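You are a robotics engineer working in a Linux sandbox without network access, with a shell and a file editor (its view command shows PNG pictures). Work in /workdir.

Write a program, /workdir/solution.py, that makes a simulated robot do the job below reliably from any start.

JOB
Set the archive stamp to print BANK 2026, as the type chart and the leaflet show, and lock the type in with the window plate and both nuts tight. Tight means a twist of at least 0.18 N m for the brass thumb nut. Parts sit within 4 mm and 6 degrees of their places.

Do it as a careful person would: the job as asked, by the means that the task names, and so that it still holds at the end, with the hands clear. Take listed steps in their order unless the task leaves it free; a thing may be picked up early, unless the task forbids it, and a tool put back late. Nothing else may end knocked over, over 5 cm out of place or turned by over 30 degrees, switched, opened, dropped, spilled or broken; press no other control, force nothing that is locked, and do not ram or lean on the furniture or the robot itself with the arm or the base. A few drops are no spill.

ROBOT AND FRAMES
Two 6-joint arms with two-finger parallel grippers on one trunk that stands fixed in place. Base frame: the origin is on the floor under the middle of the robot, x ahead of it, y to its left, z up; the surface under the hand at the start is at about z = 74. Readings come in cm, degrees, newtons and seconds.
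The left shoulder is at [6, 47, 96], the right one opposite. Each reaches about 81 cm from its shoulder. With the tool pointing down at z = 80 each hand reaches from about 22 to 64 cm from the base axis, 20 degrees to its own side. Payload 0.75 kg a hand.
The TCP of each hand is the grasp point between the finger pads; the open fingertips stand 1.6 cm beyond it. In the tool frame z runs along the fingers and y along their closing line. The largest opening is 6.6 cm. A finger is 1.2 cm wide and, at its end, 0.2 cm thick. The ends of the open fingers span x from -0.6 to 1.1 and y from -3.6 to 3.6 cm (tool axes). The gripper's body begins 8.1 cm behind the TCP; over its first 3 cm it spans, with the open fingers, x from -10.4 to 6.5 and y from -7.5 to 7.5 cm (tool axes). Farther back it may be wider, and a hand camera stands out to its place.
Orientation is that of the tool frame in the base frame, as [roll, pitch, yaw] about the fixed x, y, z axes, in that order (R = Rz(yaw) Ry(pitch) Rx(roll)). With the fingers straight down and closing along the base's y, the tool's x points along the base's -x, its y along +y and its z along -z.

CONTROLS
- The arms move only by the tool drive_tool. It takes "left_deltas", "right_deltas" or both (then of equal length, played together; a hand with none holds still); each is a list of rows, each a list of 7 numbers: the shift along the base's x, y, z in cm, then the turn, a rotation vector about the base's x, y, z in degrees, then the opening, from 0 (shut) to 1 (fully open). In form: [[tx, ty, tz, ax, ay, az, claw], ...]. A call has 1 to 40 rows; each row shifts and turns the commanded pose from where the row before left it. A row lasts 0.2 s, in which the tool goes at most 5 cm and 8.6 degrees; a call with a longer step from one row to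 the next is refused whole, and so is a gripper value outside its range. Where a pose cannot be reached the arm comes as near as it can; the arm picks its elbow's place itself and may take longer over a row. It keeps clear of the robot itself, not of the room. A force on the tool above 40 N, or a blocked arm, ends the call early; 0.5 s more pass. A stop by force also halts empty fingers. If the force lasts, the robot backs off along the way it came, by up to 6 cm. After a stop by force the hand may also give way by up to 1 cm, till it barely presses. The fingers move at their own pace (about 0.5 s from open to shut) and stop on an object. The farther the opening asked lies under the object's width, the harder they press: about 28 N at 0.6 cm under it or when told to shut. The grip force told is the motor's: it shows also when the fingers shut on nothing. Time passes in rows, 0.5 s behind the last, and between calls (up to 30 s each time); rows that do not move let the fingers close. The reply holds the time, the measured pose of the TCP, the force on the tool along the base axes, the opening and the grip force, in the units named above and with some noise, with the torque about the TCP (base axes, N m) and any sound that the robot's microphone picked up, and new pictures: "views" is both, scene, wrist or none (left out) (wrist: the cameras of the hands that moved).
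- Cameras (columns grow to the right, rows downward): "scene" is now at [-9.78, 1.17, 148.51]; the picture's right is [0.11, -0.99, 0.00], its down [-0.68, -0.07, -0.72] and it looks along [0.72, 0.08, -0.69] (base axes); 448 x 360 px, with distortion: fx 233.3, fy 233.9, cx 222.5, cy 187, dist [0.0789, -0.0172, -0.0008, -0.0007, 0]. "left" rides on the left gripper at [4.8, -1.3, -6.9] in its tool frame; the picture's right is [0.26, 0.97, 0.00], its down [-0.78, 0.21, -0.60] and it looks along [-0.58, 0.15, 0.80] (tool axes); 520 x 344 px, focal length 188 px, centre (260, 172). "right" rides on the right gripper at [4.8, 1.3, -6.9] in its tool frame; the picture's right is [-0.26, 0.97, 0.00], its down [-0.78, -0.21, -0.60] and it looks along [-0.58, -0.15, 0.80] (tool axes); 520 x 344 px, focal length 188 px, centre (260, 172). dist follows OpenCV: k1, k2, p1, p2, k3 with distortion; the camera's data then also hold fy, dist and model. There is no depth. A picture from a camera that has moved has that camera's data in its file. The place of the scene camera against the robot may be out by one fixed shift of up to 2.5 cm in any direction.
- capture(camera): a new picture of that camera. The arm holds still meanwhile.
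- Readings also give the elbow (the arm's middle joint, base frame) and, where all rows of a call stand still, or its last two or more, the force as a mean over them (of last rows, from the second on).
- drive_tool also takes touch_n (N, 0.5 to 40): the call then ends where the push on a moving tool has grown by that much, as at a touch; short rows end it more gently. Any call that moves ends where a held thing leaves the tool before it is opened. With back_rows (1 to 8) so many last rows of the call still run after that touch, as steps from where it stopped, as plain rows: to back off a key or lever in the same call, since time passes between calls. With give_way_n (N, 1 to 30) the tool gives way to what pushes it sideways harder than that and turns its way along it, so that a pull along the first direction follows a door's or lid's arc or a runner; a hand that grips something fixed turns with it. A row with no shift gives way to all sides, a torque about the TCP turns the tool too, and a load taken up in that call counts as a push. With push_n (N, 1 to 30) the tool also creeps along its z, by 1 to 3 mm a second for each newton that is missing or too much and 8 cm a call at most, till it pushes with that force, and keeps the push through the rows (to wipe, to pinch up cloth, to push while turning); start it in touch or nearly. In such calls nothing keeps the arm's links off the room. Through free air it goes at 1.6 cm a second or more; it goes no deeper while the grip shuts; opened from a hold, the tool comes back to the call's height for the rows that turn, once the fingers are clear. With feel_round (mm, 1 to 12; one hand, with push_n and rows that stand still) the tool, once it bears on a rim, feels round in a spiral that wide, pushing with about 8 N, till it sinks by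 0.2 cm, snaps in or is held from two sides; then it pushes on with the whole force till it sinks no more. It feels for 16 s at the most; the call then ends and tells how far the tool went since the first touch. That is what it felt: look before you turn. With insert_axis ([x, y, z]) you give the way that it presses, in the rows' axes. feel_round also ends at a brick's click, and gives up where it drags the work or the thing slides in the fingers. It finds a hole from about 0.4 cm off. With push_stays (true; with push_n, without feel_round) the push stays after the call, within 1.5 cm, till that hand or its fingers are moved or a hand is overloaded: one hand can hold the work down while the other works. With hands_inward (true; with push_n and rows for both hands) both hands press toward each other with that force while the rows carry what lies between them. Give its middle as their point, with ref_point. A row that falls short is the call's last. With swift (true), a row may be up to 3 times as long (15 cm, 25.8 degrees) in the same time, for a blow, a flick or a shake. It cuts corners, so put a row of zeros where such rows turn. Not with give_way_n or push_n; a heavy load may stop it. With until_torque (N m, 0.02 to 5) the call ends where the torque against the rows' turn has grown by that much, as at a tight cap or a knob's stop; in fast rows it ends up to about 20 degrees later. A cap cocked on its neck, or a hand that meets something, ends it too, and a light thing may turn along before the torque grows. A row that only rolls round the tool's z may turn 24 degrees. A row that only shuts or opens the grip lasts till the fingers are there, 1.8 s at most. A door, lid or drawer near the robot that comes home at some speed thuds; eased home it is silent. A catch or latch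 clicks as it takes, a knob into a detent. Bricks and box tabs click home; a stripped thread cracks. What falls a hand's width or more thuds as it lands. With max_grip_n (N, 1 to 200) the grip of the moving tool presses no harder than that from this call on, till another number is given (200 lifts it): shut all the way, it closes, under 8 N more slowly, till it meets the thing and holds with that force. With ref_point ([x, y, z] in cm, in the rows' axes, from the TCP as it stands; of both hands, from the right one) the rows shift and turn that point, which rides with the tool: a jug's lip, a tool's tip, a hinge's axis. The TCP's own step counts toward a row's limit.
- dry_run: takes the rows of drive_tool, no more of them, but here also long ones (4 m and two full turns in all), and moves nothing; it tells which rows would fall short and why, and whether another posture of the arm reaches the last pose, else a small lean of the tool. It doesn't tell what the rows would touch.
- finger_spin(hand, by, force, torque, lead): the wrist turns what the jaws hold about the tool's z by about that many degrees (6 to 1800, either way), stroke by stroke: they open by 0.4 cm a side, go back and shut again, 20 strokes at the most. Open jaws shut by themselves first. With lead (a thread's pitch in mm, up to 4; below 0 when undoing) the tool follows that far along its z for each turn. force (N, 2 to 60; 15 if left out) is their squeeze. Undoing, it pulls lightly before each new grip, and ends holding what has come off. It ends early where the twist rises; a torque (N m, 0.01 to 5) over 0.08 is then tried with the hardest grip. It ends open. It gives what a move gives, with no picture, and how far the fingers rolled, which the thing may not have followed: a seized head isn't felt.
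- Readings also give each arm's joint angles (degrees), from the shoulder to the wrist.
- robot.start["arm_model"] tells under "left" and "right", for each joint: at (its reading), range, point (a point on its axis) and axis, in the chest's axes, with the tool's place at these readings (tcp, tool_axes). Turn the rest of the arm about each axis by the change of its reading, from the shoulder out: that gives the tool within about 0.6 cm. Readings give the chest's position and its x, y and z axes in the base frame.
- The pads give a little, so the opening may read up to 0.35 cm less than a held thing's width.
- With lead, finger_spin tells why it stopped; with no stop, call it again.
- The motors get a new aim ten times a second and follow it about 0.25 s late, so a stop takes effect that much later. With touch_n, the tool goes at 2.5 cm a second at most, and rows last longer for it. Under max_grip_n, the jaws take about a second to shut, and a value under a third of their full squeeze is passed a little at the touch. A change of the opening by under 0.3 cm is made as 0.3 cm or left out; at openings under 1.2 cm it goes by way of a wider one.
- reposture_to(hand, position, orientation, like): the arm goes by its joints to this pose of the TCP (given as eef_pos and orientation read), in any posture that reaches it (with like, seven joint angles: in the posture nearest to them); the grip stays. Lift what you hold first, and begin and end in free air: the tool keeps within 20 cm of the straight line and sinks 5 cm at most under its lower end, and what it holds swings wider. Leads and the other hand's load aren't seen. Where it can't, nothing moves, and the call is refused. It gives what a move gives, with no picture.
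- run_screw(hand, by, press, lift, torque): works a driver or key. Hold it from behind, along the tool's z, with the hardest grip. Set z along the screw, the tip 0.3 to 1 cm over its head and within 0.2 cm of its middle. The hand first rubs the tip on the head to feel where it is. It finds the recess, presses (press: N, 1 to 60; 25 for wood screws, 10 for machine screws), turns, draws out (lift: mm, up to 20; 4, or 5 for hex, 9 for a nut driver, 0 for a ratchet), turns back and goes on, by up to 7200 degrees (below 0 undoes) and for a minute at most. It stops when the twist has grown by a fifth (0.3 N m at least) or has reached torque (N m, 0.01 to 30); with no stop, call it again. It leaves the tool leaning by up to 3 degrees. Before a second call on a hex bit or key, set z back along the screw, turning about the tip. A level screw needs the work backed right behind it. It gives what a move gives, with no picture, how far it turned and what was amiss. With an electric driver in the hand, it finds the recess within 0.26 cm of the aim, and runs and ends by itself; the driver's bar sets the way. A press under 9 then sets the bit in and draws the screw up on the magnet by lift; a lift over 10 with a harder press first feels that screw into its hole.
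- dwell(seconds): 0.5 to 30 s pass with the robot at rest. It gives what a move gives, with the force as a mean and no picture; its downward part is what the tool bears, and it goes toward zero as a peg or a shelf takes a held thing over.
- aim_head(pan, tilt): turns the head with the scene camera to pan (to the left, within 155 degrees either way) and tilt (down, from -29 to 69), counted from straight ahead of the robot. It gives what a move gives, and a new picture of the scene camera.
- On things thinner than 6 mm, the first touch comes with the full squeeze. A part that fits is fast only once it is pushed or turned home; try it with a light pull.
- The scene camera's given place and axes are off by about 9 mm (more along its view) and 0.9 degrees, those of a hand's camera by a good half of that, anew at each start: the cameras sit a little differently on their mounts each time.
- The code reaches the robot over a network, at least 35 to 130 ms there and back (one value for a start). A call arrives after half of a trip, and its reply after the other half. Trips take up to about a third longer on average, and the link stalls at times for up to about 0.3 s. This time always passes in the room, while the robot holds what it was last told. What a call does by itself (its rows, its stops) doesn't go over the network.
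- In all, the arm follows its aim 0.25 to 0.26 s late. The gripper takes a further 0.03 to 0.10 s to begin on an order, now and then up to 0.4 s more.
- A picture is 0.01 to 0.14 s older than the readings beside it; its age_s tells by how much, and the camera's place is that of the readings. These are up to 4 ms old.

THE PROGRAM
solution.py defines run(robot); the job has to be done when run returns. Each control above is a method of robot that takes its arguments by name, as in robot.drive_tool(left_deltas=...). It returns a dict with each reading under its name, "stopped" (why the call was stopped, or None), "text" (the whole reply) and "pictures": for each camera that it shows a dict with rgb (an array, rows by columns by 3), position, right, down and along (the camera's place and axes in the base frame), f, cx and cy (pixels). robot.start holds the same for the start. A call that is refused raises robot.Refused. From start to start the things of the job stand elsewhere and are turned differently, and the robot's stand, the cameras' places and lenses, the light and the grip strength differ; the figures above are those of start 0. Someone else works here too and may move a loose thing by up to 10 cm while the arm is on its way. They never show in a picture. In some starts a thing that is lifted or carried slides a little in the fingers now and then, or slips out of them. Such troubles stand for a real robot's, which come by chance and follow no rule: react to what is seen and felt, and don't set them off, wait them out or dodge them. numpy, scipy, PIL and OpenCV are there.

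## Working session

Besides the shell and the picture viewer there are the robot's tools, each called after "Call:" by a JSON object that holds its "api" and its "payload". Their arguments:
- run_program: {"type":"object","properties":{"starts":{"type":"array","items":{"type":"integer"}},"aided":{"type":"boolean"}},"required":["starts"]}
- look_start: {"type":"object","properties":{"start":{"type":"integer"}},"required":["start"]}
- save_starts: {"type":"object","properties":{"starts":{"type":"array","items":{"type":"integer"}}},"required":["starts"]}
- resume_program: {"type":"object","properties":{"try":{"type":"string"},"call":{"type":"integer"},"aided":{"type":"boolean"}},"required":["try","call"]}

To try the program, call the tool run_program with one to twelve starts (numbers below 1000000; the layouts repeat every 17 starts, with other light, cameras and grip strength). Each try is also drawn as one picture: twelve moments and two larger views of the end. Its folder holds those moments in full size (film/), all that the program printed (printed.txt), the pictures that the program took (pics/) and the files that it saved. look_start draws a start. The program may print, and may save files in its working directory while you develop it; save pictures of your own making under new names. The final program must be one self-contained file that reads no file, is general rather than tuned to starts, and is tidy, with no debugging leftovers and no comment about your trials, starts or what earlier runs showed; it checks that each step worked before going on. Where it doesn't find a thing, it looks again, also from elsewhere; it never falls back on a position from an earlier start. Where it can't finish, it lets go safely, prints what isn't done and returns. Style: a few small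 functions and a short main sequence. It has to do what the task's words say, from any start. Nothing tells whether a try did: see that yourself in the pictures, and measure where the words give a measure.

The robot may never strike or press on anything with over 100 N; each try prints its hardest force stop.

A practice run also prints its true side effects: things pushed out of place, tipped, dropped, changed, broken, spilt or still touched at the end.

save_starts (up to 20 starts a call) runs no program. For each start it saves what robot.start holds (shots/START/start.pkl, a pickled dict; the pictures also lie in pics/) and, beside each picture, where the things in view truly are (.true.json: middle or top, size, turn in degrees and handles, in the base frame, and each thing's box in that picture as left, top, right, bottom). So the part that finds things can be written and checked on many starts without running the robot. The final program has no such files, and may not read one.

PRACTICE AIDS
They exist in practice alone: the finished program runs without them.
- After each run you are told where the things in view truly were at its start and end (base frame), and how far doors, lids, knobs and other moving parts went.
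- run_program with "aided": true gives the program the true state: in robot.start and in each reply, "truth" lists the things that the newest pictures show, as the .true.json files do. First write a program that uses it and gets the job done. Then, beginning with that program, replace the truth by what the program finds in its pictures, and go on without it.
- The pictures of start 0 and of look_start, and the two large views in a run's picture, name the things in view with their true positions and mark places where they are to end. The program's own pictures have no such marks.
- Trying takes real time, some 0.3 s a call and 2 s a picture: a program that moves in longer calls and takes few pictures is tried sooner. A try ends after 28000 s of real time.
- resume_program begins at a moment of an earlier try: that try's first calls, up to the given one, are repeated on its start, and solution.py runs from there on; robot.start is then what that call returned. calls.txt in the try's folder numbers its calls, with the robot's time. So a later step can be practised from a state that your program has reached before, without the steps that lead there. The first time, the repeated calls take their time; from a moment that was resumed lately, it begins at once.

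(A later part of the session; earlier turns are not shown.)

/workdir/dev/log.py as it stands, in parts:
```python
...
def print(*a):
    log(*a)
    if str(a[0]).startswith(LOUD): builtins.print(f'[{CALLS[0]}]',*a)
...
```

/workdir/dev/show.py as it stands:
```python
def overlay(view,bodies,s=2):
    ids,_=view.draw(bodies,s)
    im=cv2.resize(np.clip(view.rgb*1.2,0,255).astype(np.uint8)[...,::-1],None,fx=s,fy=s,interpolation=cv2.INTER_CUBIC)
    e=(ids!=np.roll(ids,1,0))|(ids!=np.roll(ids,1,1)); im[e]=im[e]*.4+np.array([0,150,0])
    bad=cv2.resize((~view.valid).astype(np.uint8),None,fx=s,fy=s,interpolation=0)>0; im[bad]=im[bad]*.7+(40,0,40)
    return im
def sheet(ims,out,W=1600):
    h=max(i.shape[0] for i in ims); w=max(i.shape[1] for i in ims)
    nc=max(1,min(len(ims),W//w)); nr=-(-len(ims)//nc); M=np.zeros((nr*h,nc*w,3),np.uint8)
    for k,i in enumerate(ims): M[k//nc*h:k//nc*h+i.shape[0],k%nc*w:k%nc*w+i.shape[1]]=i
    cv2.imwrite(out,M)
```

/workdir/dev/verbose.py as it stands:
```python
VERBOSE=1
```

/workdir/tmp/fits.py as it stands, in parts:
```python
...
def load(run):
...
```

View /workdir/runs/075_start134/film.png

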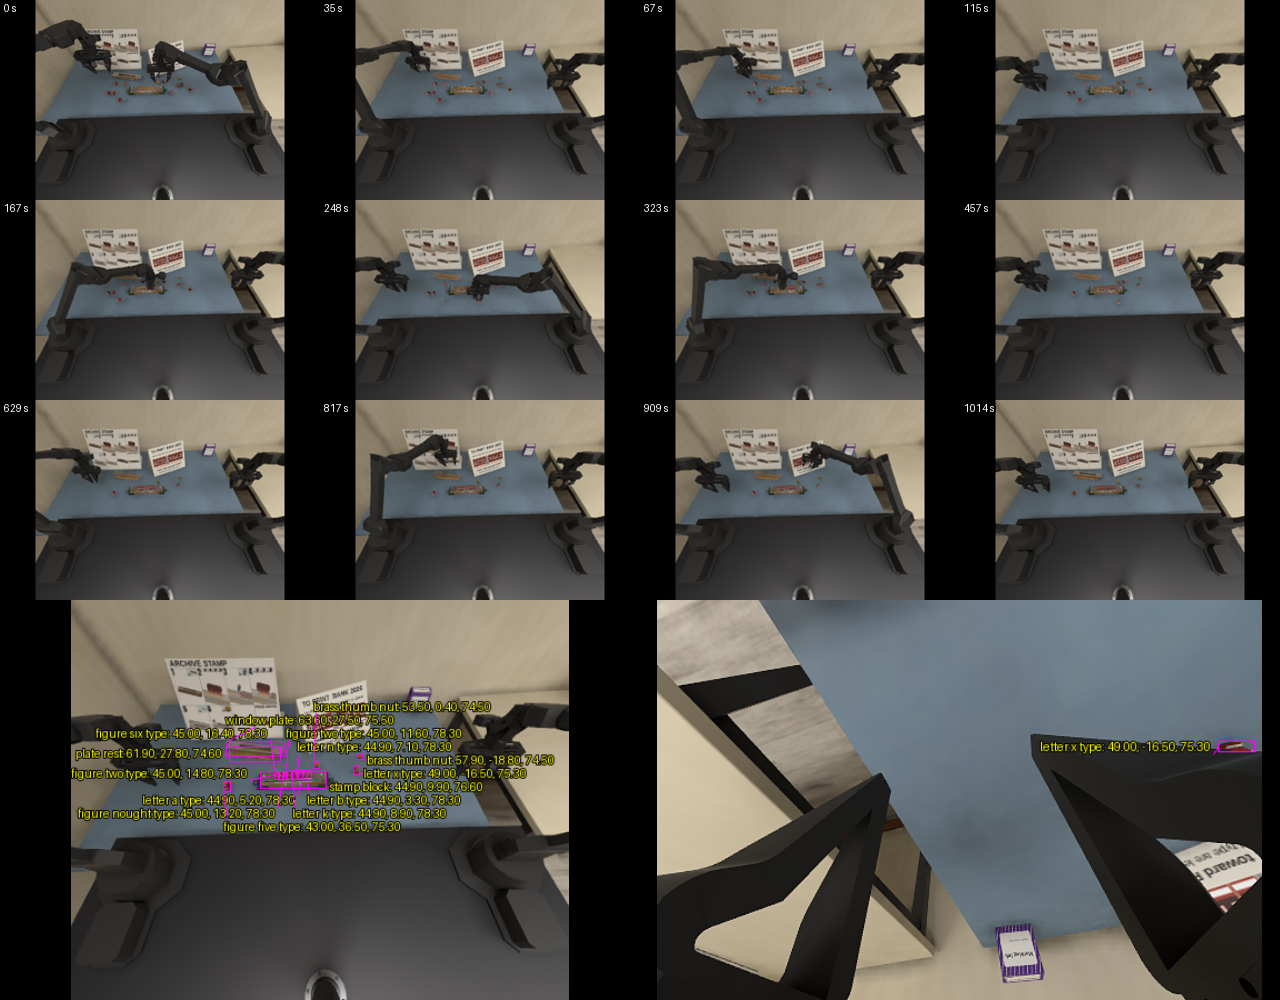

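```bash
cd /workdir && ls runs/075_start134 && ls runs/075_start134/pics | tail -30 && tail -130 runs/075_start134/calls.txt | cut -c1-200 | head -70; cat src/f_handle.py
```

```text
calls.txt
film
film.png
pics
printed.txt
solution.py
630_right.json
630_right.png
632_right.json
632_right.png
634_right.json
634_right.png
636_right.json
636_right.png
638_right.json
638_right.png
641_left.json
641_left.png
643_left.json
643_left.png
645_left.json
645_left.png
647_left.json
647_left.png
649_left.json
649_left.png
651_left.json
651_left.png
653_left.json
653_left.png
655_left.json
655_left.png
657_left.json
657_left.png
659_left.json
659_left.png
481 843.9 s drive_tool
482 844.0 s capture
483 845.8 s drive_tool
484 845.9 s capture
485 847.6 s drive_tool
486 847.7 s capture
487 849.7 s drive_tool
488 849.8 s capture
489 852.4 s drive_tool
490 852.5 s capture
491 854.2 s drive_tool
492 854.3 s capture
493 856.1 s drive_tool
494 856.2 s capture
495 858.0 s drive_tool
496 858.0 s capture
497 859.9 s drive_tool
498 859.9 s capture
499 863.1 s drive_tool
500 865.3 s drive_tool
501 865.4 s capture
502 867.1 s drive_tool
503 867.2 s capture
504 869.0 s drive_tool
505 869.1 s capture
506 870.9 s drive_tool
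507 871.0 s capture
508 872.8 s drive_tool
509 872.8 s capture
510 875.8 s drive_tool
511 875.9 s capture
512 877.8 s drive_tool
513 877.9 s capture
514 879.7 s drive_tool
515 879.8 s capture
516 881.6 s drive_tool
517 881.6 s capture
518 883.5 s drive_tool
519 883.5 s capture
520 891.3 s drive_tool
521 892.5 s drive_tool
522 896.5 s drive_tool
523 901.4 s drive_tool
524 901.5 s capture
525 903.3 s drive_tool
526 903.4 s capture
527 905.3 s drive_tool
528 905.4 s capture
529 907.1 s drive_tool
530 907.2 s capture
531 908.8 s drive_tool
532 908.9 s capture
533 911.3 s drive_tool
534 911.3 s capture
535 913.1 s drive_tool
536 913.2 s capture
537 915.0 s drive_tool
538 915.1 s capture
539 916.9 s drive_tool
540 916.9 s capture
541 918.7 s drive_tool
542 918.8 s capture
543 922.2 s drive_tool
544 924.0 s drive_tool
545 924.1 s capture
546 925.9 s drive_tool
547 925.9 s capture
548 927.7 s drive_tool
549 927.8 s capture
550 929.6 s drive_tool


# ---------------------------------------------------------------- taking things and putting them down

STAND_EDGE = 19, 76  # x and z of the front edge of the plate that the arms stand on
PADS = {  # where the finger pads hold a thing, in its frame
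    **dict.fromkeys(STROKES, (0, 0, 1.9)), 'spacer': (0, 0, 1.6), 'nut': (0, 0, .8),
    'plate': (0, 2.5, .3),  # off its middle, so that the camera sees an end of the window from above
    **dict.fromkeys(FALLEN, (-.55, 0, .8)), 'type on its face': (0, 0, 1.5),
    'nut on its rim': (-.4, 0, 1.05), 'spacer on its side': (-.5, 0, .6)}


def grip_pose(name, yaw, tilt=0):
    """A pose of the tool, in the frame of the thing, that holds it. At yaw 0 the fingers close along its y."""
    return at(*PADS[name], yaw) @ at(z=abs(tilt) / 170, pitch=tilt) @ at(.1, 0, 1) @ DOWN


def hand_outline(opening):
    """Points on the outside of the fingers, the gripper's body and the camera, in the tool frame."""
    edges = [((x0, s * (opening / 2 + .3), 1.6), (x1, s * (opening / 2 + 1.8), -3))
             for s in (-1, 1) for x0, x1 in ((-.3, -1.2), (.75, 2))]
    body = [(-5, -8.1), (2, -8.1), *itertools.product((-10.4, 6.5), (-8.1, -10, -12))]
    edges += [((x, -7.5, z), (x, 7.5, z)) for x, z in body] + [((7.5, -3.5, z), (7.5, 3.5, z)) for z in (-6, -9)]
    return np.concatenate([np.linspace(a, b, 10) for a, b in edges])


def is_free(bench, thing, pose, opening):
    """Whether the hand at that pose keeps clear of the table, of the robot's stand and of all other things."""
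    points = apply(pose, hand_outline(opening))
    others = [other for other in (bench.block, *bench.loose) if other is not thing]
    return (points[:, 2].min() > TABLE_Z and norm(np.maximum(points[:, ::2] - STAND_EDGE, 0), axis=1).min() > 6.5
            and not any(other.blocks(points) for other in others))


def can_take(bench, arm, thing, pose, grip, stretch=59.3):
    tool = pose @ grip
    return (arm.reaches(tool, stretch) and arm.reaches(tool @ at(z=-7), 60) and arm.reaches(raised(tool, 6), 60)
            and is_free(bench, thing, tool, thing.span(grip) + 1.4))


def grasp(arm, thing, tool):
    """Go down to that pose, shut the fingers, which square the thing up between them, and lift it."""
    arm.move(tool @ at(z=-2), tool, within=.25)
    arm.grip(0)
    grip = inv(thing.pose) @ arm.pose
    skew = (np.degrees(np.arctan2(grip[1, 1], grip[0, 1])) + 45) % 90 - 45
    arm.load, arm.hold = thing, inv(grip) @ at(yaw=skew)
    arm.hold[1, 3] = 0
    if not arm.holds:
        raise Trouble(f'the fingers missed {thing.name}')
    arm.move(raised(arm.pose, 3.5), within=1)


def take(bench, arm, thing, grip):
    def tool():
        """A round thing keeps the heading that the grip was chosen for."""
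        return at(*thing.pose[:3, 3], planned if thing.name == 'nut' else heading(thing.pose)) @ grip

    planned = heading(thing.pose)
    bench.use(arm).opening = min(thing.span(grip) + 1.6, 6.6)
    arm.travel(tool() @ at(z=-7.5))
    bench.sight(arm, thing, anew=True)
    arm.move(tool() @ at(z=-3.5))
    bench.sight(arm, thing)
    bench.loose.remove(thing)
    grasp(arm, thing, tool())


def press_down(arm, pose, depth=.5):
    """Lower the load to a pose and on, till something bears it. Returns how far above the pose it stays."""
    for count in range(1, 6):
        arm.glide(raised(pose, -depth * count) @ inv(arm.hold), pace=1)
        above = (arm.pose @ arm.hold)[2, 3] - pose[2, 3]
        if above > .3 - depth * count:
            break
    return above


def let_go(arm, room=1.4):
    arm.relax()
    thing, thing.pose = arm.load, arm.pose @ arm.hold
    arm.load = None
    arm.grip(min(arm.width + room, 6.6))
    return thing


def put_down(bench, arm, pose):
    try:
        arm.travel(raised(pose, 2) @ inv(arm.hold), within=.4)
    except Trouble:
        bench.unexplained.append(pose[:3, 3])  # something may be in the way there
        raise
    press_down(arm, pose)
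    thing = let_go(arm, 1.8)
    thing.pose = upright(thing.pose, TABLE_Z)
    bench.loose.append(thing)
    arm.move(arm.pose @ at(z=-4), within=1)


def free_poses(bench, thing):
    """Places on the table with room round them: first those that both arms reach, then those handy for one."""
    places = np.array([(x, y, TABLE_Z) for x in range(27, 61, 2) for y in range(-31, 50, 2)], float)
    room = [other.distance(places) for other in (bench.block, *bench.loose) if other is not thing]
    places = places[np.min(room + [norm(places - spot, axis=1) - 1.5 for spot in bench.unexplained], 0) > 4]
    return [at(*place, yaw) for near, count in (((33, 1), 25), ((42, -28), 8), ((42, 32), 8))
            for place in places[np.argsort(norm(places[:, :2] - near, axis=1))[:count]]
            for yaw in sorted(range(-180, 180, 15), key=abs)]


def put_aside(bench, arm):
    for pose in free_poses(bench, arm.load):
        if can_take(bench, arm, arm.load, raised(pose, .8), inv(arm.hold)):
            return put_down(bench, arm, pose)
    raise Trouble(f'there is no room for {arm.load.name}')


def relay(bench, thing, arm, wanted):
    """Set the thing down at a place from which that arm can take it with one of the wanted grips."""
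    def awkwardness(helper, yaw, tilt):
        tool = thing.pose @ grip_pose(thing.name, yaw, tilt)
        skew, (swivel, _, roll) = abs((yaw + 45) % 90 - 45) * (thing.name != 'nut'), abs(helper.joints(tool)[3:])
        return abs(tilt) + skew + swivel / 10 + roll / 20 + 6 * max(helper.stretch(tool) - 57, 0)

    sides = range(0, 360, 180 if thing.name in FALLEN else 90)
    yaws = range(0, 360, 15) if thing.name == 'nut' else [side + skew for side in sides for skew in (-16, -8, 0, 8, 16)]
    ways = [(helper, yaw, tilt) for helper in (bench.right, bench.left) for yaw in yaws for tilt in range(-44, 45, 4)]
    targets = [pose for pose in free_poses(bench, thing) if any(can_take(bench, arm, thing, pose, grip, 57) for grip in wanted)]
    for helper, yaw, tilt in sorted(ways, key=lambda way: awkwardness(*way)):
        if can_take(bench, helper, thing, thing.pose, grip_pose(thing.name, yaw, tilt)):
            squared = grip_pose(thing.name, yaw if thing.name == 'nut' else round(yaw / 90) * 90, tilt)
            for pose in targets:
                if can_take(bench, helper, thing, pose, squared):
                    take(bench, helper, thing, grip_pose(thing.name, yaw, tilt))
                    return put_down(bench, helper, at(*pose[:3, 3], heading(pose @ squared @ helper.hold)))
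    raise Trouble(f'{thing.name} is out of reach')


def bring(bench, thing, arm, wanted):
    """Get the thing into that hand with one of the wanted grips, the earlier the better."""
    for _ in range(3):
        for stretch, grip in itertools.product((58, 59.3) if thing.name == 'plate' else (58.6,), wanted):
            if can_take(bench, arm, thing, thing.pose, grip, stretch):
                return take(bench, arm, thing, at(y=.3 * (thing.name == 'spacer')) @ grip)
        relay(bench, thing, arm, wanted)
    raise Trouble(f'{thing.name} could not be brought into reach')


def tip(bench, thing):
    """Give a thing a quarter turn toward its back: take it with the hand leaning one way, set it down leaning the other."""
    arm = min(bench.arms, key=lambda arm: thing.distance(arm.shoulder))
    yaws = range(0, 360, 15) if thing.name == 'nut' else [0]
    bring(bench, thing, arm, [grip_pose(thing.name, yaw + side, tilt) for side, tilt in ((180, 40), (0, -40)) for yaw in yaws])
    (length, _, height), (x, y, _) = thing.model.points.max(0), inv(arm.hold)[:3, 2]
    arm.hold = arm.hold @ at(0, 0, height / 2, np.degrees(np.arctan2(y, x)), -82) @ at(z=-length)
    put_aside(bench, arm)


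def fetch(bench, name, arm, wanted):
    """Find a part, set it up if it has fallen over, and take it with one of the wanted grips."""
    if arm.load and (name == 'plate' or any(is_near(inv(arm.hold), grip, .7, .7, .6, 10) for grip in wanted)):
        return
    for holder in bench.arms:
        if holder.load:
            put_aside(bench, holder)
    for _ in range(4):
        thing = bench.find(name, arm)
        if thing.name == name:
            return bring(bench, thing, arm, wanted)
        tip(bench, thing)
        bench.survey()
    raise Trouble(f'{name} could not be set up')
```

```bash
cd /workdir && grep -n "" runs/075_start134/calls.txt | sed -n 395,470p | cut -d: -f2- | tr '\n' ';'; echo; ls runs/075_start134/pics | grep png | tr '\n' ' ' | cut -c1500-2600; cat src/g_job.py src/e_bench.py
```

```text
395 727.1 s drive_tool;396 727.2 s capture;397 729.0 s drive_tool;398 729.1 s capture;399 730.7 s drive_tool;400 730.7 s capture;401 733.1 s drive_tool;402 733.2 s capture;403 735.0 s drive_tool;404 735.1 s capture;405 736.9 s drive_tool;406 736.9 s capture;407 738.7 s drive_tool;408 738.8 s capture;409 740.6 s drive_tool;410 740.7 s capture;411 744.0 s drive_tool;412 745.8 s drive_tool;413 745.9 s capture;414 747.7 s drive_tool;415 747.8 s capture;416 749.6 s drive_tool;417 749.6 s capture;418 751.6 s drive_tool;419 751.7 s capture;420 753.5 s drive_tool;421 753.6 s capture;422 756.5 s drive_tool;423 756.6 s capture;424 758.2 s drive_tool;425 758.3 s capture;426 760.1 s drive_tool;427 760.2 s capture;428 762.0 s drive_tool;429 762.0 s capture;430 763.8 s drive_tool;431 763.9 s capture;432 773.6 s drive_tool;433 774.8 s drive_tool;434 778.4 s drive_tool;435 783.7 s drive_tool;436 783.8 s capture;437 785.6 s drive_tool;438 785.7 s capture;439 787.5 s drive_tool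;440 787.5 s capture;441 789.3 s drive_tool;442 789.4 s capture;443 791.3 s drive_tool;444 791.4 s capture;445 793.8 s drive_tool;446 793.8 s capture;447 795.6 s drive_tool;448 795.7 s capture;449 797.5 s drive_tool;450 797.6 s capture;451 799.4 s drive_tool;452 799.4 s capture;453 801.2 s drive_tool;454 801.3 s capture;455 804.9 s drive_tool;456 806.7 s drive_tool;457 806.7 s capture;458 808.5 s drive_tool;459 808.6 s capture;460 810.4 s drive_tool;461 810.5 s capture;462 812.3 s drive_tool;463 812.4 s capture;464 814.1 s drive_tool;465 814.2 s capture;466 817.4 s drive_tool;467 817.5 s capture;468 819.3 s drive_tool;469 819.4 s capture;470 821.1 s drive_tool;
_left.png 422_left.png 424_left.png 427_left.png 429_left.png 431_left.png 433_left.png 438_right.png 440_right.png 442_right.png 444_right.png 446_right.png 448_right.png 451_right.png 453_right.png 455_right.png 457_right.png 460_left.png 462_left.png 464_left.png 466_left.png 468_left.png 470_left.png 472_left.png 474_left.png 476_left.png 478_left.png 484_right.png 486_right.png 488_right.png 490_right.png 492_right.png 494_right.png 496_right.png 498_right.png 500_right.png 502_right.png 505_left.png 507_left.png 509_left.png 511_left.png 513_left.png 516_left.png 518_left.png 520_left.png 522_left.png 524_left.png 529_right.png 531_right.png 533_right.png 535_right.png 537_right.png 539_right.png 541_right.png 543_right.png 545_right.png 547_right.png 551_left.png 553_left.png 555_left.png 557_left.png 559_left.png 561_left.png 563_left.png 565_left.png 567_left.png 569_left.png 574_right.png 576_right.png 578_right.png 580_right.png 583_right.png 585_right.png 587_right.png 589_right.png 591_right.png 593_right.png 596_left.png 598_left.png 600_left.png 602_left.png 604_left.pn


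# ---------------------------------------------------------------- the type and the plate

ROW = ('B', 'A', 'N', 'K', 'spacer', '2', '0', '2', '6')  # from the right end of the channel
WIGGLE = np.array([size * np.array([np.cos(i * np.pi / 4), np.sin(i * np.pi / 4)])
                   for i, size in enumerate([*np.linspace(.1, .28, 13), .2, .1, 0], 1)])


def hover(bench, arm, pose, height, aside=None):
    """Bring the load to just over its place on the block. Measure both there, and first from higher up and aside."""
    way = [raised(pose, height + 3.5), raised(pose, height)] if aside else [raised(pose, height)]
    first = at(*aside) @ way[0] if aside else raised(pose, height + 2.3)
    arm.travel(first @ inv(arm.hold))
    bench.sight_load(arm, bench.sight_block(arm, anew=True))
    arm.move(*[goal @ inv(arm.hold) for goal in way], within=.15)
    bench.sight_load(arm, bench.sight_block(arm), anew=False)


def check_seated(bench, place):
    """Check that the part just let go lies at that place on the block; if not, take it up again."""
    arm, thing, seat = bench.left, bench.released, bench.block.pose @ place
    grip = grip_pose(thing.name, -90)
    arm.move(arm.pose @ at(z=min(arm.pose[2, 3] - (seat @ grip)[2, 3] - 4, 0)), within=1)
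    if thing.name == 'plate':
        arm.travel(viewpoint(arm, seat[0, 3] - 5, seat[1, 3], 11))  # its height shows best from the front
        wrong, slack = [at(z=height) for height in (.45, .9, 1.35, 1.8)], (.1, .3, .4, 2, .3, 1)
    else:
        wrong = [at(x, 0, .35, pitch=pitch) for x in (-.3, .3) for pitch in (-13, 13)]
        wrong, slack = wrong + [at(x, y, RIM - FLOOR) for x in (-.5, 0, .5) for y in (-.6, 0)], (.2, .3, .2, 2, 2, 2)
    view = bench.sight_block(arm, anew=thing.name == 'plate')
    matches = [fit(view, thing.model, guess, slack, [bench.block.body]) for guess in [seat, thing.pose] + [seat @ w for w in wrong]]
    left_at = thing.pose
    score, thing.pose = best((score + .06 * is_near(seat, pose, .4, .5, .45, 8), pose) for score, pose in matches)
    if score < SEEN:
        bench.released = None
        raise Trouble(f'{thing.name} is not to be seen on the block')
    if thing.name in STROKES:
        bench.drift += np.clip(gap(left_at, thing.pose)[1] - bench.drift, -.5, .5) * .4
    if not is_near(seat, thing.pose, .4, .5, .45 + .1 * (thing.name == 'plate'), 8):
        tool, arm.opening = upright(thing.pose, thing.pose[2, 3]) @ grip, min(thing.span(grip) + 1.4, 6.6)
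        arm.move(raised(tool, 4))
        bench.sight_block(arm, anew=True)
        grasp(arm, thing, tool)
        bench.released = None
        raise Trouble(f'{thing.name} did not lie in its place')
    bench.released = None
    bench.mount(thing.name, place)


def insert_type(bench, name, start):
    """Dip the front edge of the foot into the channel, draw it against the wall, straighten up and slide it home."""
    arm, depth = bench.left, RIM - FLOOR
    aside = min(1, HALF_LENGTH - start - WIDTH[name] - .35)

    def piece(x, y, z, tilt):
        place = x - HALF_WIDTH, start + WIDTH[name] / 2 + y - bench.drift, FLOOR + z
        return bench.block.pose @ at(*place, pitch=-tilt, roll=-2) @ at(1.5)

    def lead(x, y, z, tilt):
        """Returns the height that the front edge has got to."""
        arm.glide(piece(x, y, z, tilt) @ inv(arm.hold), pace=.5)
        return z + arm.offset(piece(x, y, z, tilt))[2]

    tilts = [tilt for tilt in range(0, -12, -2) if arm.reaches(piece(0, 0, 0, 0) @ grip_pose(name, -90, tilt), 56.5)]
    fetch(bench, name, arm, [grip_pose(name, -90, max(tilts, default=-12))])
    hover(bench, arm, piece(.4, 1.2, depth, 10), .6, aside=(0, -3.5))
    lead(.4, aside, depth + .4, 10)
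    touch = lead(.4, aside, -.25, 10)
    lead(-.8, aside, touch - .2, 10)
    lead(-.6, aside, -.25, 0)
    lead(0, -.5, -.1, 0)
    above = press_down(arm, piece(0, -.3, 0, 0))
    if above > .5:
        raise Trouble(f'{name} does not go into the channel')


def set_type(bench, name):
    start = sum(WIDTH[other] for other in bench.mounted) - HALF_LENGTH
    if not bench.released:
        insert_type(bench, name, start)
        bench.released = let_go(bench.left)
    check_seated(bench, at(0, start + WIDTH[name] / 2, FLOOR))


def lower_plate(bench):
    """Hook a corner of the window over the end of the row, draw it against the row, level the plate and press it down."""
    arm, top = bench.left, FLOOR + 2.55 - PLATE_SEAT

    def plate(x, y, z, pitch=0, roll=0):
        return bench.block.pose @ at(x - 1.1, y + HALF_LENGTH, PLATE_SEAT + z, 0, pitch, roll) @ at(1.1, -HALF_LENGTH)

    def lead(*way):
        """Returns where the plate has got to, in the same terms."""
        arm.glide(plate(*way) @ inv(arm.hold), pace=.5)
        return way[:3] + arm.offset(plate(*way))

    fetch(bench, 'plate', arm, [at(pitch=-tilt) @ grip_pose('plate', -90) for tilt in (0, 2, 4, 6)])
    hover(bench, arm, plate(.35, .3, top, 9, -1.5), .7, aside=(-5.5, 0))
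    for pull in (.5, .75, 1):
        touch = lead(.35, .3, top - .4, 9, -1.5)[2]
        hook = lead(.3, -.55, touch - .2, 9, -1.5)[1]
        for way in ((.3, hook + .1, touch - .2, 9), (-pull, hook + .1, touch - .2, 9), (-.7 * pull, hook + .2, touch - .45)):
            lead(*way)
        if lead(-.1, hook + .3, touch - .75)[2] < touch - .15:
            break
        lead(0, .3, top + .9)
        lead(.35, .3, top + .7, 9, -1.5)
    else:
        raise Trouble('the plate does not go over the type')
    heights = [top]
    for aside in (.55, .55, .3, .8, .55, .05, .8, .3):
        x, y, z = arm.offset(plate(0, 0, 0))
        if z > .95:
            lead(-.1, hook + aside, touch - .4)
            lead(-.05, hook + aside, touch - .75)
        else:
            lead(x, y, max(z - .3, 0))
        arm.press(.8)
        arm.sway(WIGGLE * 1.5)
        heights.append(arm.offset(plate(0, 0, 0))[2])
        if max(heights[-2:]) < .22:
            return
    raise Trouble('the plate does not go down over the studs')


def set_plate(bench):
    if not bench.released:
        lower_plate(bench)
        bench.released = let_go(bench.left)
    check_seated(bench, at(z=PLATE_SEAT))


# ---------------------------------------------------------------- keeping track of the things

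def viewpoint(arm, x, y, height):
    """The most nearly upright pose of the hand from which its camera sees that place on the table."""
    bearing = np.degrees(np.arctan2(y - arm.shoulder[1], x - arm.shoulder[0]))
    poses = [at(x, y, TABLE_Z, bearing, -tilt) @ at(yaw=-bearing) @ at(2, 0, height) @ DOWN for tilt in range(0, 45, 3)]
    return next((pose for pose in poses if arm.reaches(pose, 58.5)), poses[-1])


class Bench:
    """Both arms, the block with the parts that are mounted on it, and the loose things."""

    def __init__(self, robot):
        self.left, self.right = Arm(robot, 'left'), Arm(robot, 'right')
        self.arms = self.left, self.right
        self.block, self.mounted, self.loose = None, [], []
        self.surveys, self.views, self.unexplained = 0, [], []
        self.drift = 0  # how much farther left in the channel the type ends up than the hand's camera tells
        self.released = None  # a part that was let go on the block and has not been checked yet

    def use(self, arm):
        (self.right if arm is self.left else self.left).park()
        return arm

    def mount(self, name, pose):
        """From now on, count a part at this pose in the block's frame as a piece of the block."""
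        self.mounted.append(name)
        self.block.model = Model(self.block.model.faces + placed(MODELS[name].faces, pose))

    def survey(self):
        """Look over the whole table, each time from other places."""
        aside, self.views = (0, 3, -3)[self.surveys % 3], []
        self.surveys += 1
        for arm, lanes in ((self.right, (-3, -22)), (self.left, (41, 18))):
            self.use(arm)
            for y, way in zip(lanes, (1, -1)):
                for x in (25, 34, 43, 52, 61)[::way]:
                    arm.travel(viewpoint(arm, x - abs(aside), y + aside, 14 + aside / 2), within=1.5)
                    self.views.append(arm.look())
        block, self.loose, self.unexplained = find_things(self.views)
        if self.block is None:
            self.measure_block(block)

    def measure_block(self, block):
        self.left.travel(viewpoint(self.left, *block.pose[:2, 3], 14))
        view = self.left.look()
        _, pose = search(view, block.model, [block.pose @ at(yaw=yaw) for yaw in range(-8, 9, 2)], 3, 4)[0]
        score, pose = fit(view, block.model, pose, (1, 1, 1, 2, 2, 3), steps=(4, 2, 1))
        if score < SEEN:
            raise Trouble('the stamp block was not found')
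        self.block = Thing('block', upright(pose, TABLE_Z))
        self.left.align(view, pose, self.block.pose)

    def sight_block(self, arm, anew=False):
        """Take a picture, and correct the hand's pose by the block in it."""
        view = arm.look()
        others = [(arm.load.model, arm.pose @ arm.hold)] if arm.load else []
        model, guess = self.block.body
        slack = (.6, .6, .6, .3, .3, 1) if anew else (.4, .1, .2, .3, .3, .7)
        matches = [fit(view, model, guess, slack, others, steps) for steps in ((8, 4, 2, 1), (4, 2, 1))]
        if not anew:  # from close by, one rail is easily taken for another
            matches += [fit(view, model, guess, slack, others, start=guess @ at(x, 0, z)) for x in (-.3, 0, .3) for z in (-.3, .2)]
        score, pose = max(matches, key=lambda match: likeness(view, [(model, match[1]), *others]))
        if score < SEEN:
            raise Trouble('the stamp block is not in sight')
        arm.align(view, pose, self.block.pose)
        return view

    def sight_load(self, arm, view, anew=True):
        """Measure how the thing sits in the fingers."""
        thing, across = arm.load, abs(arm.hold[1, :3])
        slack, least = np.r_[.3 - .25 * across, .3 + 3 * across], SEEN
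        if thing.name == 'plate' and not anew:  # over the row, the edge of a type is easily taken for the window's end
            slack[1] = .02
        if thing.name == 'spacer':  # it is dim between the fingers and shows little more than its outline
            slack, least = (.01, .1, .01, .1, .1, .1), .1
        score, pose = fit(view, thing.model, arm.pose @ arm.hold, slack, [self.block.body], (4, 2, 1))
        if score < least or not arm.holds:
            raise Trouble(f'{thing.name} is not in the fingers as it should be')
        arm.hold = inv(arm.pose) @ pose

    def sight(self, arm, thing, anew=False):
        """Take a picture of a loose thing; correct its place, and the height and lean of the hand."""
        view, z, place, yaw = arm.look(), thing.pose[2, 3], thing.pose[:3, 3], heading(thing.pose)
        if anew:
            if thing.name == 'plate':
                match = find_plate(view, place, 5, yaw + np.arange(-12, 13, 1.5))
            elif thing.name in STROKES:
                match = recognise(view, 'type', place)
            else:
                match = recognise(view, thing.name, place, range(round(yaw) - 30, round(yaw) + 31, 10), 3.5)
            turned = thing.name != 'nut' and abs(heading(inv(thing.pose) @ match.pose)) > 45
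            if match.name != thing.name or match.score < SEEN or turned:
                raise Trouble(f'{thing.name} is no longer where it was')
            thing.pose = match.pose
        if thing.name == 'plate':
            rest = MODELS['rest'], raised(thing.pose, -REST_HEIGHT)
            score, pose = fit(view, *thing.body, (1, 1, .4, 1, .3, 3), [rest], (4, 2, 1))
        else:
            score, pose = fit(without_glints(view, thing.name), *thing.body, (1, 1, .4, 1.5, 1.5, 6))
        if score < SEEN:
            raise Trouble(f'{thing.name} is no longer where it was')
        thing.pose, thing.view = upright(pose, z), view
        arm.align(view, pose, thing.pose)

    def find(self, name, arm):
        """The loose thing of that name that is nearest to the arm, or else a fallen one that may be it."""
        matches = [thing for thing in self.loose if thing.name == name]
        if matches:
            return surest(matches) if name == 'spacer' else min(matches, key=lambda thing: thing.distance(arm.shoulder))
        kinds = [fallen for fallen, (kind, *_) in FALLEN.items() if kind == ('type' if name in STROKES else name)]
        matches = [identify(self.views, kind, place, 2) for kind in kinds for place in self.unexplained]
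        if not matches or surest(matches).score < FOUND:
            raise Trouble(f'{name} was not found')
        self.loose.append(surest(matches))
        return self.loose[-1]
```

```bash
cd /workdir && cat src/d_arm.py
```

```text
# ---------------------------------------------------------------- the arms

TRAVEL_Z = TABLE_Z + 11  # at this height of the TCP, hand and load pass over everything


class Arm:
    """One arm with its camera. Its joints are soft and stick, so each is led by its sag and by its friction."""

    def __init__(self, robot, side):
        self.robot, self.side = robot, side
        model, picture = robot.start['arm_model'][side], robot.start['pictures'][side]
        shoulder, elbow, wrist = np.array(model['point'])[[1, 3, 5]]
        self.shoulder = shoulder + robot.start['chest position']
        self.links = norm([elbow - shoulder, wrist - elbow, model['tcp'] - wrist], axis=1)
        self.sag, self.friction = np.array([0, -1.2, -.5, 0, 0, 0]), np.array([.1, 1.1, .45, .15, .18, .5])
        self.error = np.zeros(6)  # from the pose that is read to the pose that the camera shows
        self.load, self.hold = None, None  # the thing in the fingers, and its pose in the tool frame
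        self.note(robot.start)
        self.command, self.opening = self.reading, min(self.width, 6.6)
        self.told_mount = inv(self.reading) @ told_camera(picture)
        self.mount = true_mount(picture, self.told_mount, self.width)
        self.aim(self.reading)

    def note(self, reply):
        self.reply, self.width = reply, reply[self.side + '_width']
        self.reading = at(*reply[self.side + '_eef_pos'], *reply[self.side + '_orientation'][::-1])

    @property
    def pose(self):
        return moved(self.reading, self.error)

    @property
    def twist(self):
        return self.joints(self.reading)[5]

    @property
    def holds(self):
        """Whether the fingers are as far apart as the load is wide."""
        return bool(self.load) and -.5 < self.width - self.load.span(inv(self.hold)) < .25

    def offset(self, pose):
        """From the origin of that pose to that of the load."""
        return gap(pose, self.pose @ self.hold)[:3]

    def look(self):
        picture = self.robot.capture(camera=self.side)['pictures'][self.side]
        self.reading = told_camera(picture) @ inv(self.told_mount)
        view = hand_view(picture, self.pose @ self.mount)
        fingers = np.zeros(view.valid.shape, np.uint8)
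        for hull in finger_hulls(self.width):
            cv2.fillConvexPoly(fingers, cv2.convexHull(np.int32(view.pixel(apply(self.pose, hull)).round())), 1)
        view.valid = grow(fingers, 5) == 0
        return view

    def align(self, view, seen, true):
        """Correct the poses of the hand and its view, so that what was seen at one pose lies at the other."""
        self.error = gap(self.reading, true @ inv(seen) @ self.pose)
        view.pose = self.pose @ self.mount

    def stretch(self, pose):
        return norm(apply(pose, (0, 0, -self.links[2])) - self.shoulder)

    def joints(self, pose):
        upper, fore, hand = self.links
        x, y, z = apply(pose, (0, 0, -hand)) - self.shoulder
        span = np.clip(self.stretch(pose), 5, upper + fore - .1)
        yaw, slope = np.degrees([np.arctan2(y, x), np.arctan2(-z, np.hypot(x, y))])
        rise, fall = (np.degrees(np.arccos((a * a + span * span - b * b) / (2 * a * span)))
                      for a, b in ((upper, fore), (fore, upper)))
        wrist = inv(at(yaw=yaw, pitch=slope + fall)) @ pose @ at(pitch=-90)
        return np.r_[yaw, slope - rise, rise + fall, Rotation.from_matrix(wrist[:3, :3]).as_euler('XYX', degrees=True)]

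    def tool(self, q):
        upper, fore, hand = self.links
        return (at(*self.shoulder, q[0], q[1]) @ at(upper, pitch=q[2]) @ at(fore, roll=q[3])
                @ at(pitch=q[4], roll=q[5]) @ at(hand, pitch=90))

    def reaches(self, pose, limit=59.3):
        pose = moved(pose, -self.error)
        if not 18 < self.stretch(pose) < limit:
            return False
        swivel, bend, roll = self.joints(pose)[3:]
        return abs(swivel) < 110 and 22 < bend < 108 and abs(roll) < 160

    def aim(self, command):
        """Give the commanded pose outright, so that later steps count from a known one."""
        angles = Rotation.from_matrix(command[:3, :3]).as_euler('xyz', degrees=True)
        try:
            self.note(self.robot.reposture_to(hand=self.side, position=list(command[:3, 3]), orientation=list(angles),
                                              like=self.reply[self.side + '_joint angles']))
            self.command = command
        except self.robot.Refused:
            pass  # the earlier command stands

    def drive(self, rows, **options):
        """Play the rows. Returns why they did not run to their end, or an empty text."""
        try:
            self.note(self.robot.drive_tool(**{self.side + '_deltas': rows}, **options))
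        except self.robot.Refused as refusal:
            return f'refused: {refusal}'
        return self.reply['stopped'] or ''

    def send(self, commands):
        rows = []
        for command in commands:
            step = gap(self.command, command)
            count = int(max(norm(step[:3]) / 4.8, norm(step[3:]) / 8.4)) + 1
            rows += [[*step / count, self.opening / 6.6]] * count
            self.command = command
        for first in range(0, len(rows), 40):
            reason = self.drive(rows[first:first + 40])
            if reason:
                self.command = self.reading
                self.aim(self.reading)
                raise Trouble(reason)

    def glide(self, *goals, pace=3.):
        """Go through the goals on straight lines. Returns the last joint angles and the side each was led from."""
        q = self.joints(self.reading)
        side = np.clip((self.joints(self.command) - q - self.sag) / self.friction, -1, 1)
        commands = []
        for goal in goals:
            first, goal = q, moved(goal, -self.error)
            start, last = self.tool(first), self.joints(goal)
            count = 3 + int(max(norm(goal[:3, 3] - start[:3, 3]) / pace, abs(last - first)[3:].max() / 7) * 1.3)
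            for share in (1 - np.cos(np.linspace(0, np.pi, count + 1)[1:])) / 2:
                way = self.tool(first + share * (last - first))
                way[:3, 3] = start[:3, 3] + share * (goal[:3, 3] - start[:3, 3])
                before, q = q, self.joints(way)
                side = np.clip(side + (q - before) / .08, -1, 1)
                commands.append(self.tool(q + self.sag + side * self.friction))
        self.send(commands)
        return q, side

    def move(self, *goals, within=.3, tries=4):
        """Go through free air, and correct till the hand is that near to the last goal."""
        learnt, nearest = (self.sag, self.friction), np.inf
        for count in range(tries):
            before = self.joints(self.reading)
            q, side = self.glide(*goals)
            short = np.clip(q - self.joints(self.reading), -1, 1)
            far = abs(q - before).max() > 8
            self.sag = np.clip(self.sag + short * (.8 if far else .45), -4, 4)
            self.friction = np.clip(self.friction + short * side * (.03 if far else .1), (.08, .8, .3, .1, .1, .1), 1.6)
            goals = goals[-1:]
            left = gap(self.pose, goals[0])
            miss, nearest = norm(left * (1, 1, .5, .1, .1, .1)), min(nearest, norm(left[:3]))
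            if miss < within:
                return
            if count and (miss > within + 1 or -left[2] > within + .45) or count > 2 and nearest > max(.5, 2 * within):
                self.sag, self.friction = learnt
                self.relax()
                self.aim(self.command)
                raise Trouble(f'the {self.side} hand is held back')

    def press(self, depth):
        """Bear straight down on what the tool touches, as hard as if it were aimed that much deeper; below 0, pull."""
        q, reach = self.joints(self.command), norm((self.command[:3, 3] - self.shoulder)[:2])
        levers = np.array([0, reach, reach - self.links[0] * np.cos(np.radians(q[1])), 0, 0, 0])
        self.send([self.tool(q + np.degrees(share * depth * levers / (levers @ levers))) for share in (.3, .6, 1, 1)])

    def sway(self, shifts):
        """Lead the TCP through level shifts from its aim by the wrist alone, which sticks least; a press stays on."""
        wrist = apply(self.command, (0, 0, -self.links[2]))
        swings = [np.degrees(np.cross(self.command[:3, 2], (x, y, 0)) / self.links[2]) for x, y in shifts]
        self.send([frame(wrist, turn(swing) @ self.command[:3, :3]) @ at(z=self.links[2]) for swing in swings])

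    def nudge(self, shift):
        """Shift the TCP a little by the elbow and the wrist, which stick less than the shoulder."""
        q, steps = self.joints(self.command), np.eye(6)[2:5]
        slopes = [self.tool(q + step)[:3, 3] - self.command[:3, 3] for step in steps]
        self.send([self.tool(q + shift @ inv(slopes) @ steps)] * 2)

    def travel(self, goal, within=.6):
        """Go up, over and down."""
        corners = [raised(pose, TRAVEL_Z - pose[2, 3]) for pose in (self.pose, goal) if pose[2, 3] < TRAVEL_Z - .5]
        self.move(*corners, goal, within=within)

    def park(self):
        place = at(self.shoulder[0] + 26, self.shoulder[1], TRAVEL_Z + 6) @ DOWN
        if norm(gap(self.pose, place)[:3]) > 5:
            self.travel(place, within=5)

    def roll(self, to, pace=23., **options):
        """Turn the last joint to that angle. Returns whether a torque stopped it before."""
        command, angle = self.command, to - self.joints(self.command)[5]
        count = int(abs(angle) / pace) + 1
        reason = self.drive([[0, 0, 0, *command[:3, 2] * angle / count, self.opening / 6.6]] * count, **options)
        self.command = self.reading if reason else command @ at(yaw=angle)
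        if reason:
            self.aim(command @ at(yaw=self.twist - self.joints(command)[5]))
        return 'torque' in reason

    def relax(self):
        """Stop pressing on anything."""
        self.send([self.tool(self.joints(self.reading) + self.sag)] * 2)

    def grip(self, opening):
        self.opening = opening
        self.send([self.command] * 3)
```

```bash
cd /workdir && sed -n 270,345p runs/075_start134/calls.txt | tr '\n' ';'; echo; ls runs/075_start134/pics | grep png | tr '\n' ' ' | cut -c900-1500
```

```text
270 531.3 s drive_tool;271 537.3 s drive_tool;272 543.0 s drive_tool;273 543.1 s capture;274 544.7 s drive_tool;275 544.8 s capture;276 546.6 s drive_tool;277 548.0 s drive_tool;278 549.3 s drive_tool;279 554.1 s drive_tool;280 554.2 s capture;281 557.0 s drive_tool;282 557.1 s capture;283 561.4 s drive_tool;284 563.2 s drive_tool;285 565.0 s drive_tool;286 566.6 s drive_tool;287 567.9 s drive_tool;288 569.1 s drive_tool;289 570.1 s drive_tool;290 571.9 s drive_tool;291 573.4 s drive_tool;292 573.5 s capture;293 581.2 s drive_tool;294 581.2 s capture;295 582.8 s drive_tool;296 582.9 s capture;297 584.9 s drive_tool;298 586.4 s drive_tool;299 588.2 s drive_tool;300 589.6 s drive_tool;301 591.0 s drive_tool;302 597.0 s drive_tool;303 602.1 s drive_tool;304 602.2 s capture;305 604.0 s drive_tool;306 604.1 s capture;307 605.9 s drive_tool;308 606.0 s capture;309 607.8 s drive_tool;310 607.8 s capture;311 609.6 s drive_tool;312 609.7 s capture;313 612.3 s drive_tool;314 612.4 s capture;315 614.1 s drive_tool;316 614.2 s capture;317 616.0 s drive_tool;318 616.1 s capture;319 617.9 s drive_tool;320 618.0 s capture;321 619.8 s drive_tool;322 619.8 s capture;323 623.4 s drive_tool;324 625.2 s drive_tool;325 625.3 s capture;326 627.1 s drive_tool;327 627.1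 s capture;328 628.9 s drive_tool;329 629.0 s capture;330 630.8 s drive_tool;331 630.9 s capture;332 632.7 s drive_tool;333 632.7 s capture;334 635.7 s drive_tool;335 635.8 s capture;336 637.6 s drive_tool;337 637.7 s capture;338 639.5 s drive_tool;339 639.5 s capture;340 641.3 s drive_tool;341 641.4 s capture;342 643.2 s drive_tool;343 643.3 s capture;344 652.4 s drive_tool;345 653.9 s drive_tool;
ng 285_left.png 296_left.png 300_right.png 302_right.png 314_left.png 316_left.png 321_left.png 323_left.png 334_left.png 336_left.png 338_left.png 347_right.png 349_right.png 351_right.png 353_right.png 355_right.png 357_right.png 359_right.png 361_right.png 363_right.png 365_right.png 368_left.png 370_left.png 373_left.png 375_left.png 377_left.png 379_left.png 381_left.png 383_left.png 385_left.png 387_left.png 393_right.png 395_right.png 397_right.png 399_right.png 401_right.png 403_right.png 405_right.png 407_right.png 409_right.png 411_right.png 414_left.png 416_left.png 418_left.png 420_
```

```bash
cd /workdir && python - <<'E'
import cv2,numpy as np,json
d='runs/075_start134/pics/'
ims=[]
for n in ['336_left','338_left','379_left','381_left']:
    im=cv2.imread(d+n+'.png'); j=json.load(open(d+n+'.json')); print(n,j)
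    ims.append(cv2.resize(im,None,fx=1.5,fy=1.5,interpolation=cv2.INTER_CUBIC))
cv2.imwrite('tmp/v.png',np.vstack([np.hstack(ims[:2]),np.hstack(ims[2:])]))
E
cat dev/log.py; cat dev/r2.py; cat res.sh; cat dev/r1.py
```

```text
336_left {'position': [60.23, 35.38, 91.44], 'right': [0.9932, 0.1031, 0.0543], 'down': [0.0495, -0.7955, 0.6038], 'along': [0.1054, -0.5971, -0.7953], 'f': 188.1, 'cx': 260.0, 'cy': 172.0, 'age_s': 0.027}
338_left {'position': [60.59, 35.52, 87.16], 'right': [0.9951, 0.0859, 0.0478], 'down': [0.0383, -0.7868, 0.616], 'along': [0.0905, -0.6112, -0.7862], 'f': 188.1, 'cx': 260.0, 'cy': 172.0, 'age_s': 0.04}
379_left {'position': [52.79, 20.98, 96.37], 'right': [-0.2582, 0.9608, -0.1012], 'down': [0.7168, 0.2607, 0.6467], 'along': [0.6478, 0.0944, -0.7559], 'f': 188.1, 'cx': 260.0, 'cy': 172.0, 'age_s': 0.037}
381_left {'position': [46.72, 19.74, 96.61], 'right': [-0.2565, 0.9665, 0.0096], 'down': [0.8101, 0.2095, 0.5476], 'along': [0.5272, 0.1482, -0.8367], 'f': 188.1, 'cx': 260.0, 'cy': 172.0, 'age_s': 0.034}


# ======== DEV ========
import pickle, time, os, builtins, traceback
np.set_printoptions(precision=2,suppress=True,linewidth=250,formatter={'float':'{:.2f}'.format})
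exec(open('/workdir/dev/show.py').read()) if False else None
LOG=open('dev.txt','w'); FITS=[]; NPIC=[0]; CALLS=[0]; TRUTH={}; QUIET=[0]
def log(*a): builtins.print(f'[{CALLS[0]}]',*a,file=LOG,flush=True)
LOUD=('Trouble','Not done','The stamp','cpu')
def print(*a):
    log(*a)
    if str(a[0]).startswith(LOUD): builtins.print(f'[{CALLS[0]}]',*a)
class Spy:
    def __init__(s,r): s._r=r; s.start=r.start; s.Refused=r.Refused
    def __getattr__(s,n):
        f=getattr(s._r,n)
        def g(**k):
            r=f(**k); CALLS[0]+=1
            for sd in ('left','right'):
                if sd+'_ft_force' in r and norm(r[sd+'_ft_force'])>24: log('   FORCE',sd,np.array(r[sd+'_ft_force']),n)
            if r.get('truth'): TRUTH['now']=r['truth']
            if n=='capture': TRUTH['cap']=r.get('truth')
            if r.get('stopped') or 'sound' in r['text']: log(n,'STOPPED',r.get('stopped'),r['text'].split('head pan')[-1][18:300].replace('\n',' | '))
            return r
        return g
def wrap(cls,name,after):
    f=getattr(cls,name)
    def g(s,*a,**k):
        r=f(s,*a,**k); after(s,r,*a,**k); return r
    setattr(cls,name,g)
wrap(Arm,'glide',lambda s,r,*g,**k: log(' ',s.side[0],'to',g[-1][:3,3],'off',-gap(s.pose,g[-1]),'w',s.width,'sag',s.sag,'fr',s.friction))
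wrap(Arm,'align',lambda s,r,*a: log('   error',s.side[0],s.error))
wrap(Arm,'grip',lambda s,r,o: log('   grip',o,s.width))
wrap(Arm,'roll',lambda s,r,to,*a,**k: log('   roll',to,k,'->',r,'%.1f'%s.twist,'Tz',s.reply[s.side+'_torque'][2],'w',s.width,s.pose[:3,3]))
def _looked(s,v):
    t=TRUTH.get('cap')
    if t: log('   truth nuts',[(x['centre'],x['yaw'],x['tilt']) for x in t if x['name'].startswith('brass') and x['centre'][2]>76])
    NPIC[0]+=1; v.n=CALLS[0]
wrap(Arm,'look',_looked)
MOUNTS=[]
wrap(Bench,'mount',lambda s,r,n,p: MOUNTS.append((n,p)))
def mname(o): return ([n for n,m in MODELS.items() if m is o]+['block'])[0]
_fit=fit
def fit(view,model,guess,slack,others=(),*a,**k):
    score,pose=_fit(view,model,guess,slack,others,*a,**k)
    name=[mname(model)]
    if name and hasattr(view,'n') and not QUIET[0]:
        log('   fit',name[0],'%.2f'%score,gap(at(),inv(guess)@pose))
        FITS.append(dict(n=view.n,name=name[0],rgb=np.uint8(np.clip(view.rgb,0,255)),valid=np.packbits(view.valid),pose=view.pose,lens=view.lens,guess=guess,slack=slack,out=pose,score=score,args=(a,k),
                         others=[(mname(o),p) for o,p in others],mounts=list(MOUNTS)))
    return score,pose
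_recognise=recognise
def recognise(*a,**k):
    QUIET[0]+=1; t=_recognise(*a,**k); QUIET[0]-=1
    view=a[0]
    if hasattr(view,'n'): FITS.append(dict(n=view.n,name=t.name,rgb=np.uint8(np.clip(view.rgb,0,255)),valid=np.packbits(view.valid),pose=view.pose,lens=view.lens,guess=at(*a[2]),slack=None,out=t.pose,score=t.score,args=(a[1:],k),others=[],mounts=[])) if LIVE[0] else 0
    if LIVE[0] and (t.score>.5 or k.get('x') or len(a)>3 or a[1]=='type' and 0): log('   recognise',t.name,'%.2f'%t.score,t.pose[:3,3],'%.0f'%heading(t.pose))
    return t
_find_plate=find_plate
def find_plate(v,m,*a):
    t=_find_plate(v,m,*a)
    log('   find_plate %.2f'%t.score,t.pose[:3,3]-m,'%.1f'%heading(t.pose)); return t
_find_things=find_things
LIVE=[1]
def find_things(views):
    pickle.dump([(np.uint8(np.clip(v.rgb,0,255)),v.valid,v.pose,v.lens) for v in views],open(f'survey{CALLS[0]}.pkl','wb'))
    LIVE[0]=0; r=_find_things(views); LIVE[0]=1
    return r
def checkpoint(bench,tag):
    arms={a.side:{k:v for k,v in vars(a).items() if k not in ('robot','load','reply')} for a in (bench.left,bench.right)}
    pack=lambda L:[(t.name,t.pose,t.score) for t in L]
    pickle.dump(dict(arms=arms,load={a.side:pack([a.load] if a.load else []) for a in (bench.left,bench.right)},block=pack([bench.block]),mounted=MOUNTS,loose=pack(bench.loose),calls=CALLS[0],surveys=bench.surveys,drift=bench.drift),open(f'state_{tag}.pkl','wb'))
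    log('CHECKPOINT',tag)
def restore(robot,blob):
    d=pickle.loads(blob); b=Bench.__new__(Bench); un=lambda L:[Thing(*t) for t in L]
    for side,v in d['arms'].items():
        a=Arm.__new__(Arm); vars(a).update(v); a.robot=robot; a.load=(un(d['load'][side])+[None])[0]; setattr(b,side,a)
    b.arms=b.left,b.right; b.block=un(d['block'])[0]; b.mounted=[]; [b.mount(*m) for m in d['mounted']]; b.loose=un(d['loose']); b.surveys=d['surveys']; b.released=None; b.drift=d.get('drift',0); b.views=[]; b.unexplained=[]; CALLS[0]=d['calls']
    return b
def finish():
    pickle.dump(FITS,open('fits.pkl','wb')); print('cpu %.0f s, pictures'%time.process_time(),NPIC[0])
def _state(s): return ('pose',s.pose[:3,3],'cmd-read',s.joints(s.command)-s.joints(s.reading),'sag',s.sag[1:3],'F',np.array(s.reply[s.side+'_ft_force']))
def _wrapd(name):
    f=getattr(Arm,name)
    def g(s,*a,**k):
        p=s.pose; q=s.joints(s.reading); r=f(s,*a,**k)
        if name!='sway' or len(a[0])==2: log('   >',name,np.array(a[0]).ravel()[:3] if a else '','moved',gap(p,s.pose)[:3],'dq',(s.joints(s.reading)-q)[:5],*_state(s))
        return r
    setattr(Arm,name,g)
if 'VERBOSE' in globals():
    for _n in ('nudge','grip','roll','relax'): _wrapd(_n)
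_wg=without_glints
def without_glints(view,kind):
    v=_wg(view,kind)
    if hasattr(view,'n'): v.n=view.n
    return v
NAMES=['0',*'123456789','p','n','m','N','M']
def run(robot):
    robot=Spy(robot)
    try:
        bench=restore(robot,BLOB)
        for a in bench.arms: a.note(robot.start)
        steps=[*((set_type,name) for name in ROW),(set_plate,)]+[(set_nut,bench.left,1),(set_nut,bench.right,-1),(set_nut,bench.left,1),(set_nut,bench.right,-1)]
        for k in range(NAMES.index(TAG),len(steps)):
            if not attempt(bench,*steps[k]): builtins.print('GAVE UP'); break
            checkpoint(bench,NAMES[k+1])
        clear_hands(bench)
    except Exception: builtins.print(traceback.format_exc())
    finish()
#!/bin/bash
# res.sh RUN TAG main.py : build a solution that resumes from a checkpoint
cd /workdir
python - "$1" "$2" <<'PY'
import sys,base64,pickle
b=open(f'runs/{sys.argv[1]}/state_{sys.argv[2]}.pkl','rb').read()
open('dev/blob.py','w').write(f"import base64\nBLOB=base64.b64decode({base64.b64encode(b)!r})\nTAG={sys.argv[2]!r}\n")
print('resume at call',pickle.loads(b)['calls'])
PY
cat src/*.py ${V:+dev/verbose.py} dev/log.py dev/blob.py $3 > solution.py; python -m py_compile solution.py
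_attempt=attempt
NAMES=['0',*'123456789','p','n','m','N','M']; DONE=[0]
def attempt(bench,step,*a):
    r=_attempt(bench,step,*a)
    if r:
        if step is Bench.survey: log(' '.join('%s:%.2f'%(t.name,t.score) for t in bench.loose))
        checkpoint(bench,NAMES[DONE[0]]); DONE[0]+=1
    return r
_run=run
def run(robot):
    try: _run(Spy(robot))
    except Exception: builtins.print(traceback.format_exc())
    finish()
```

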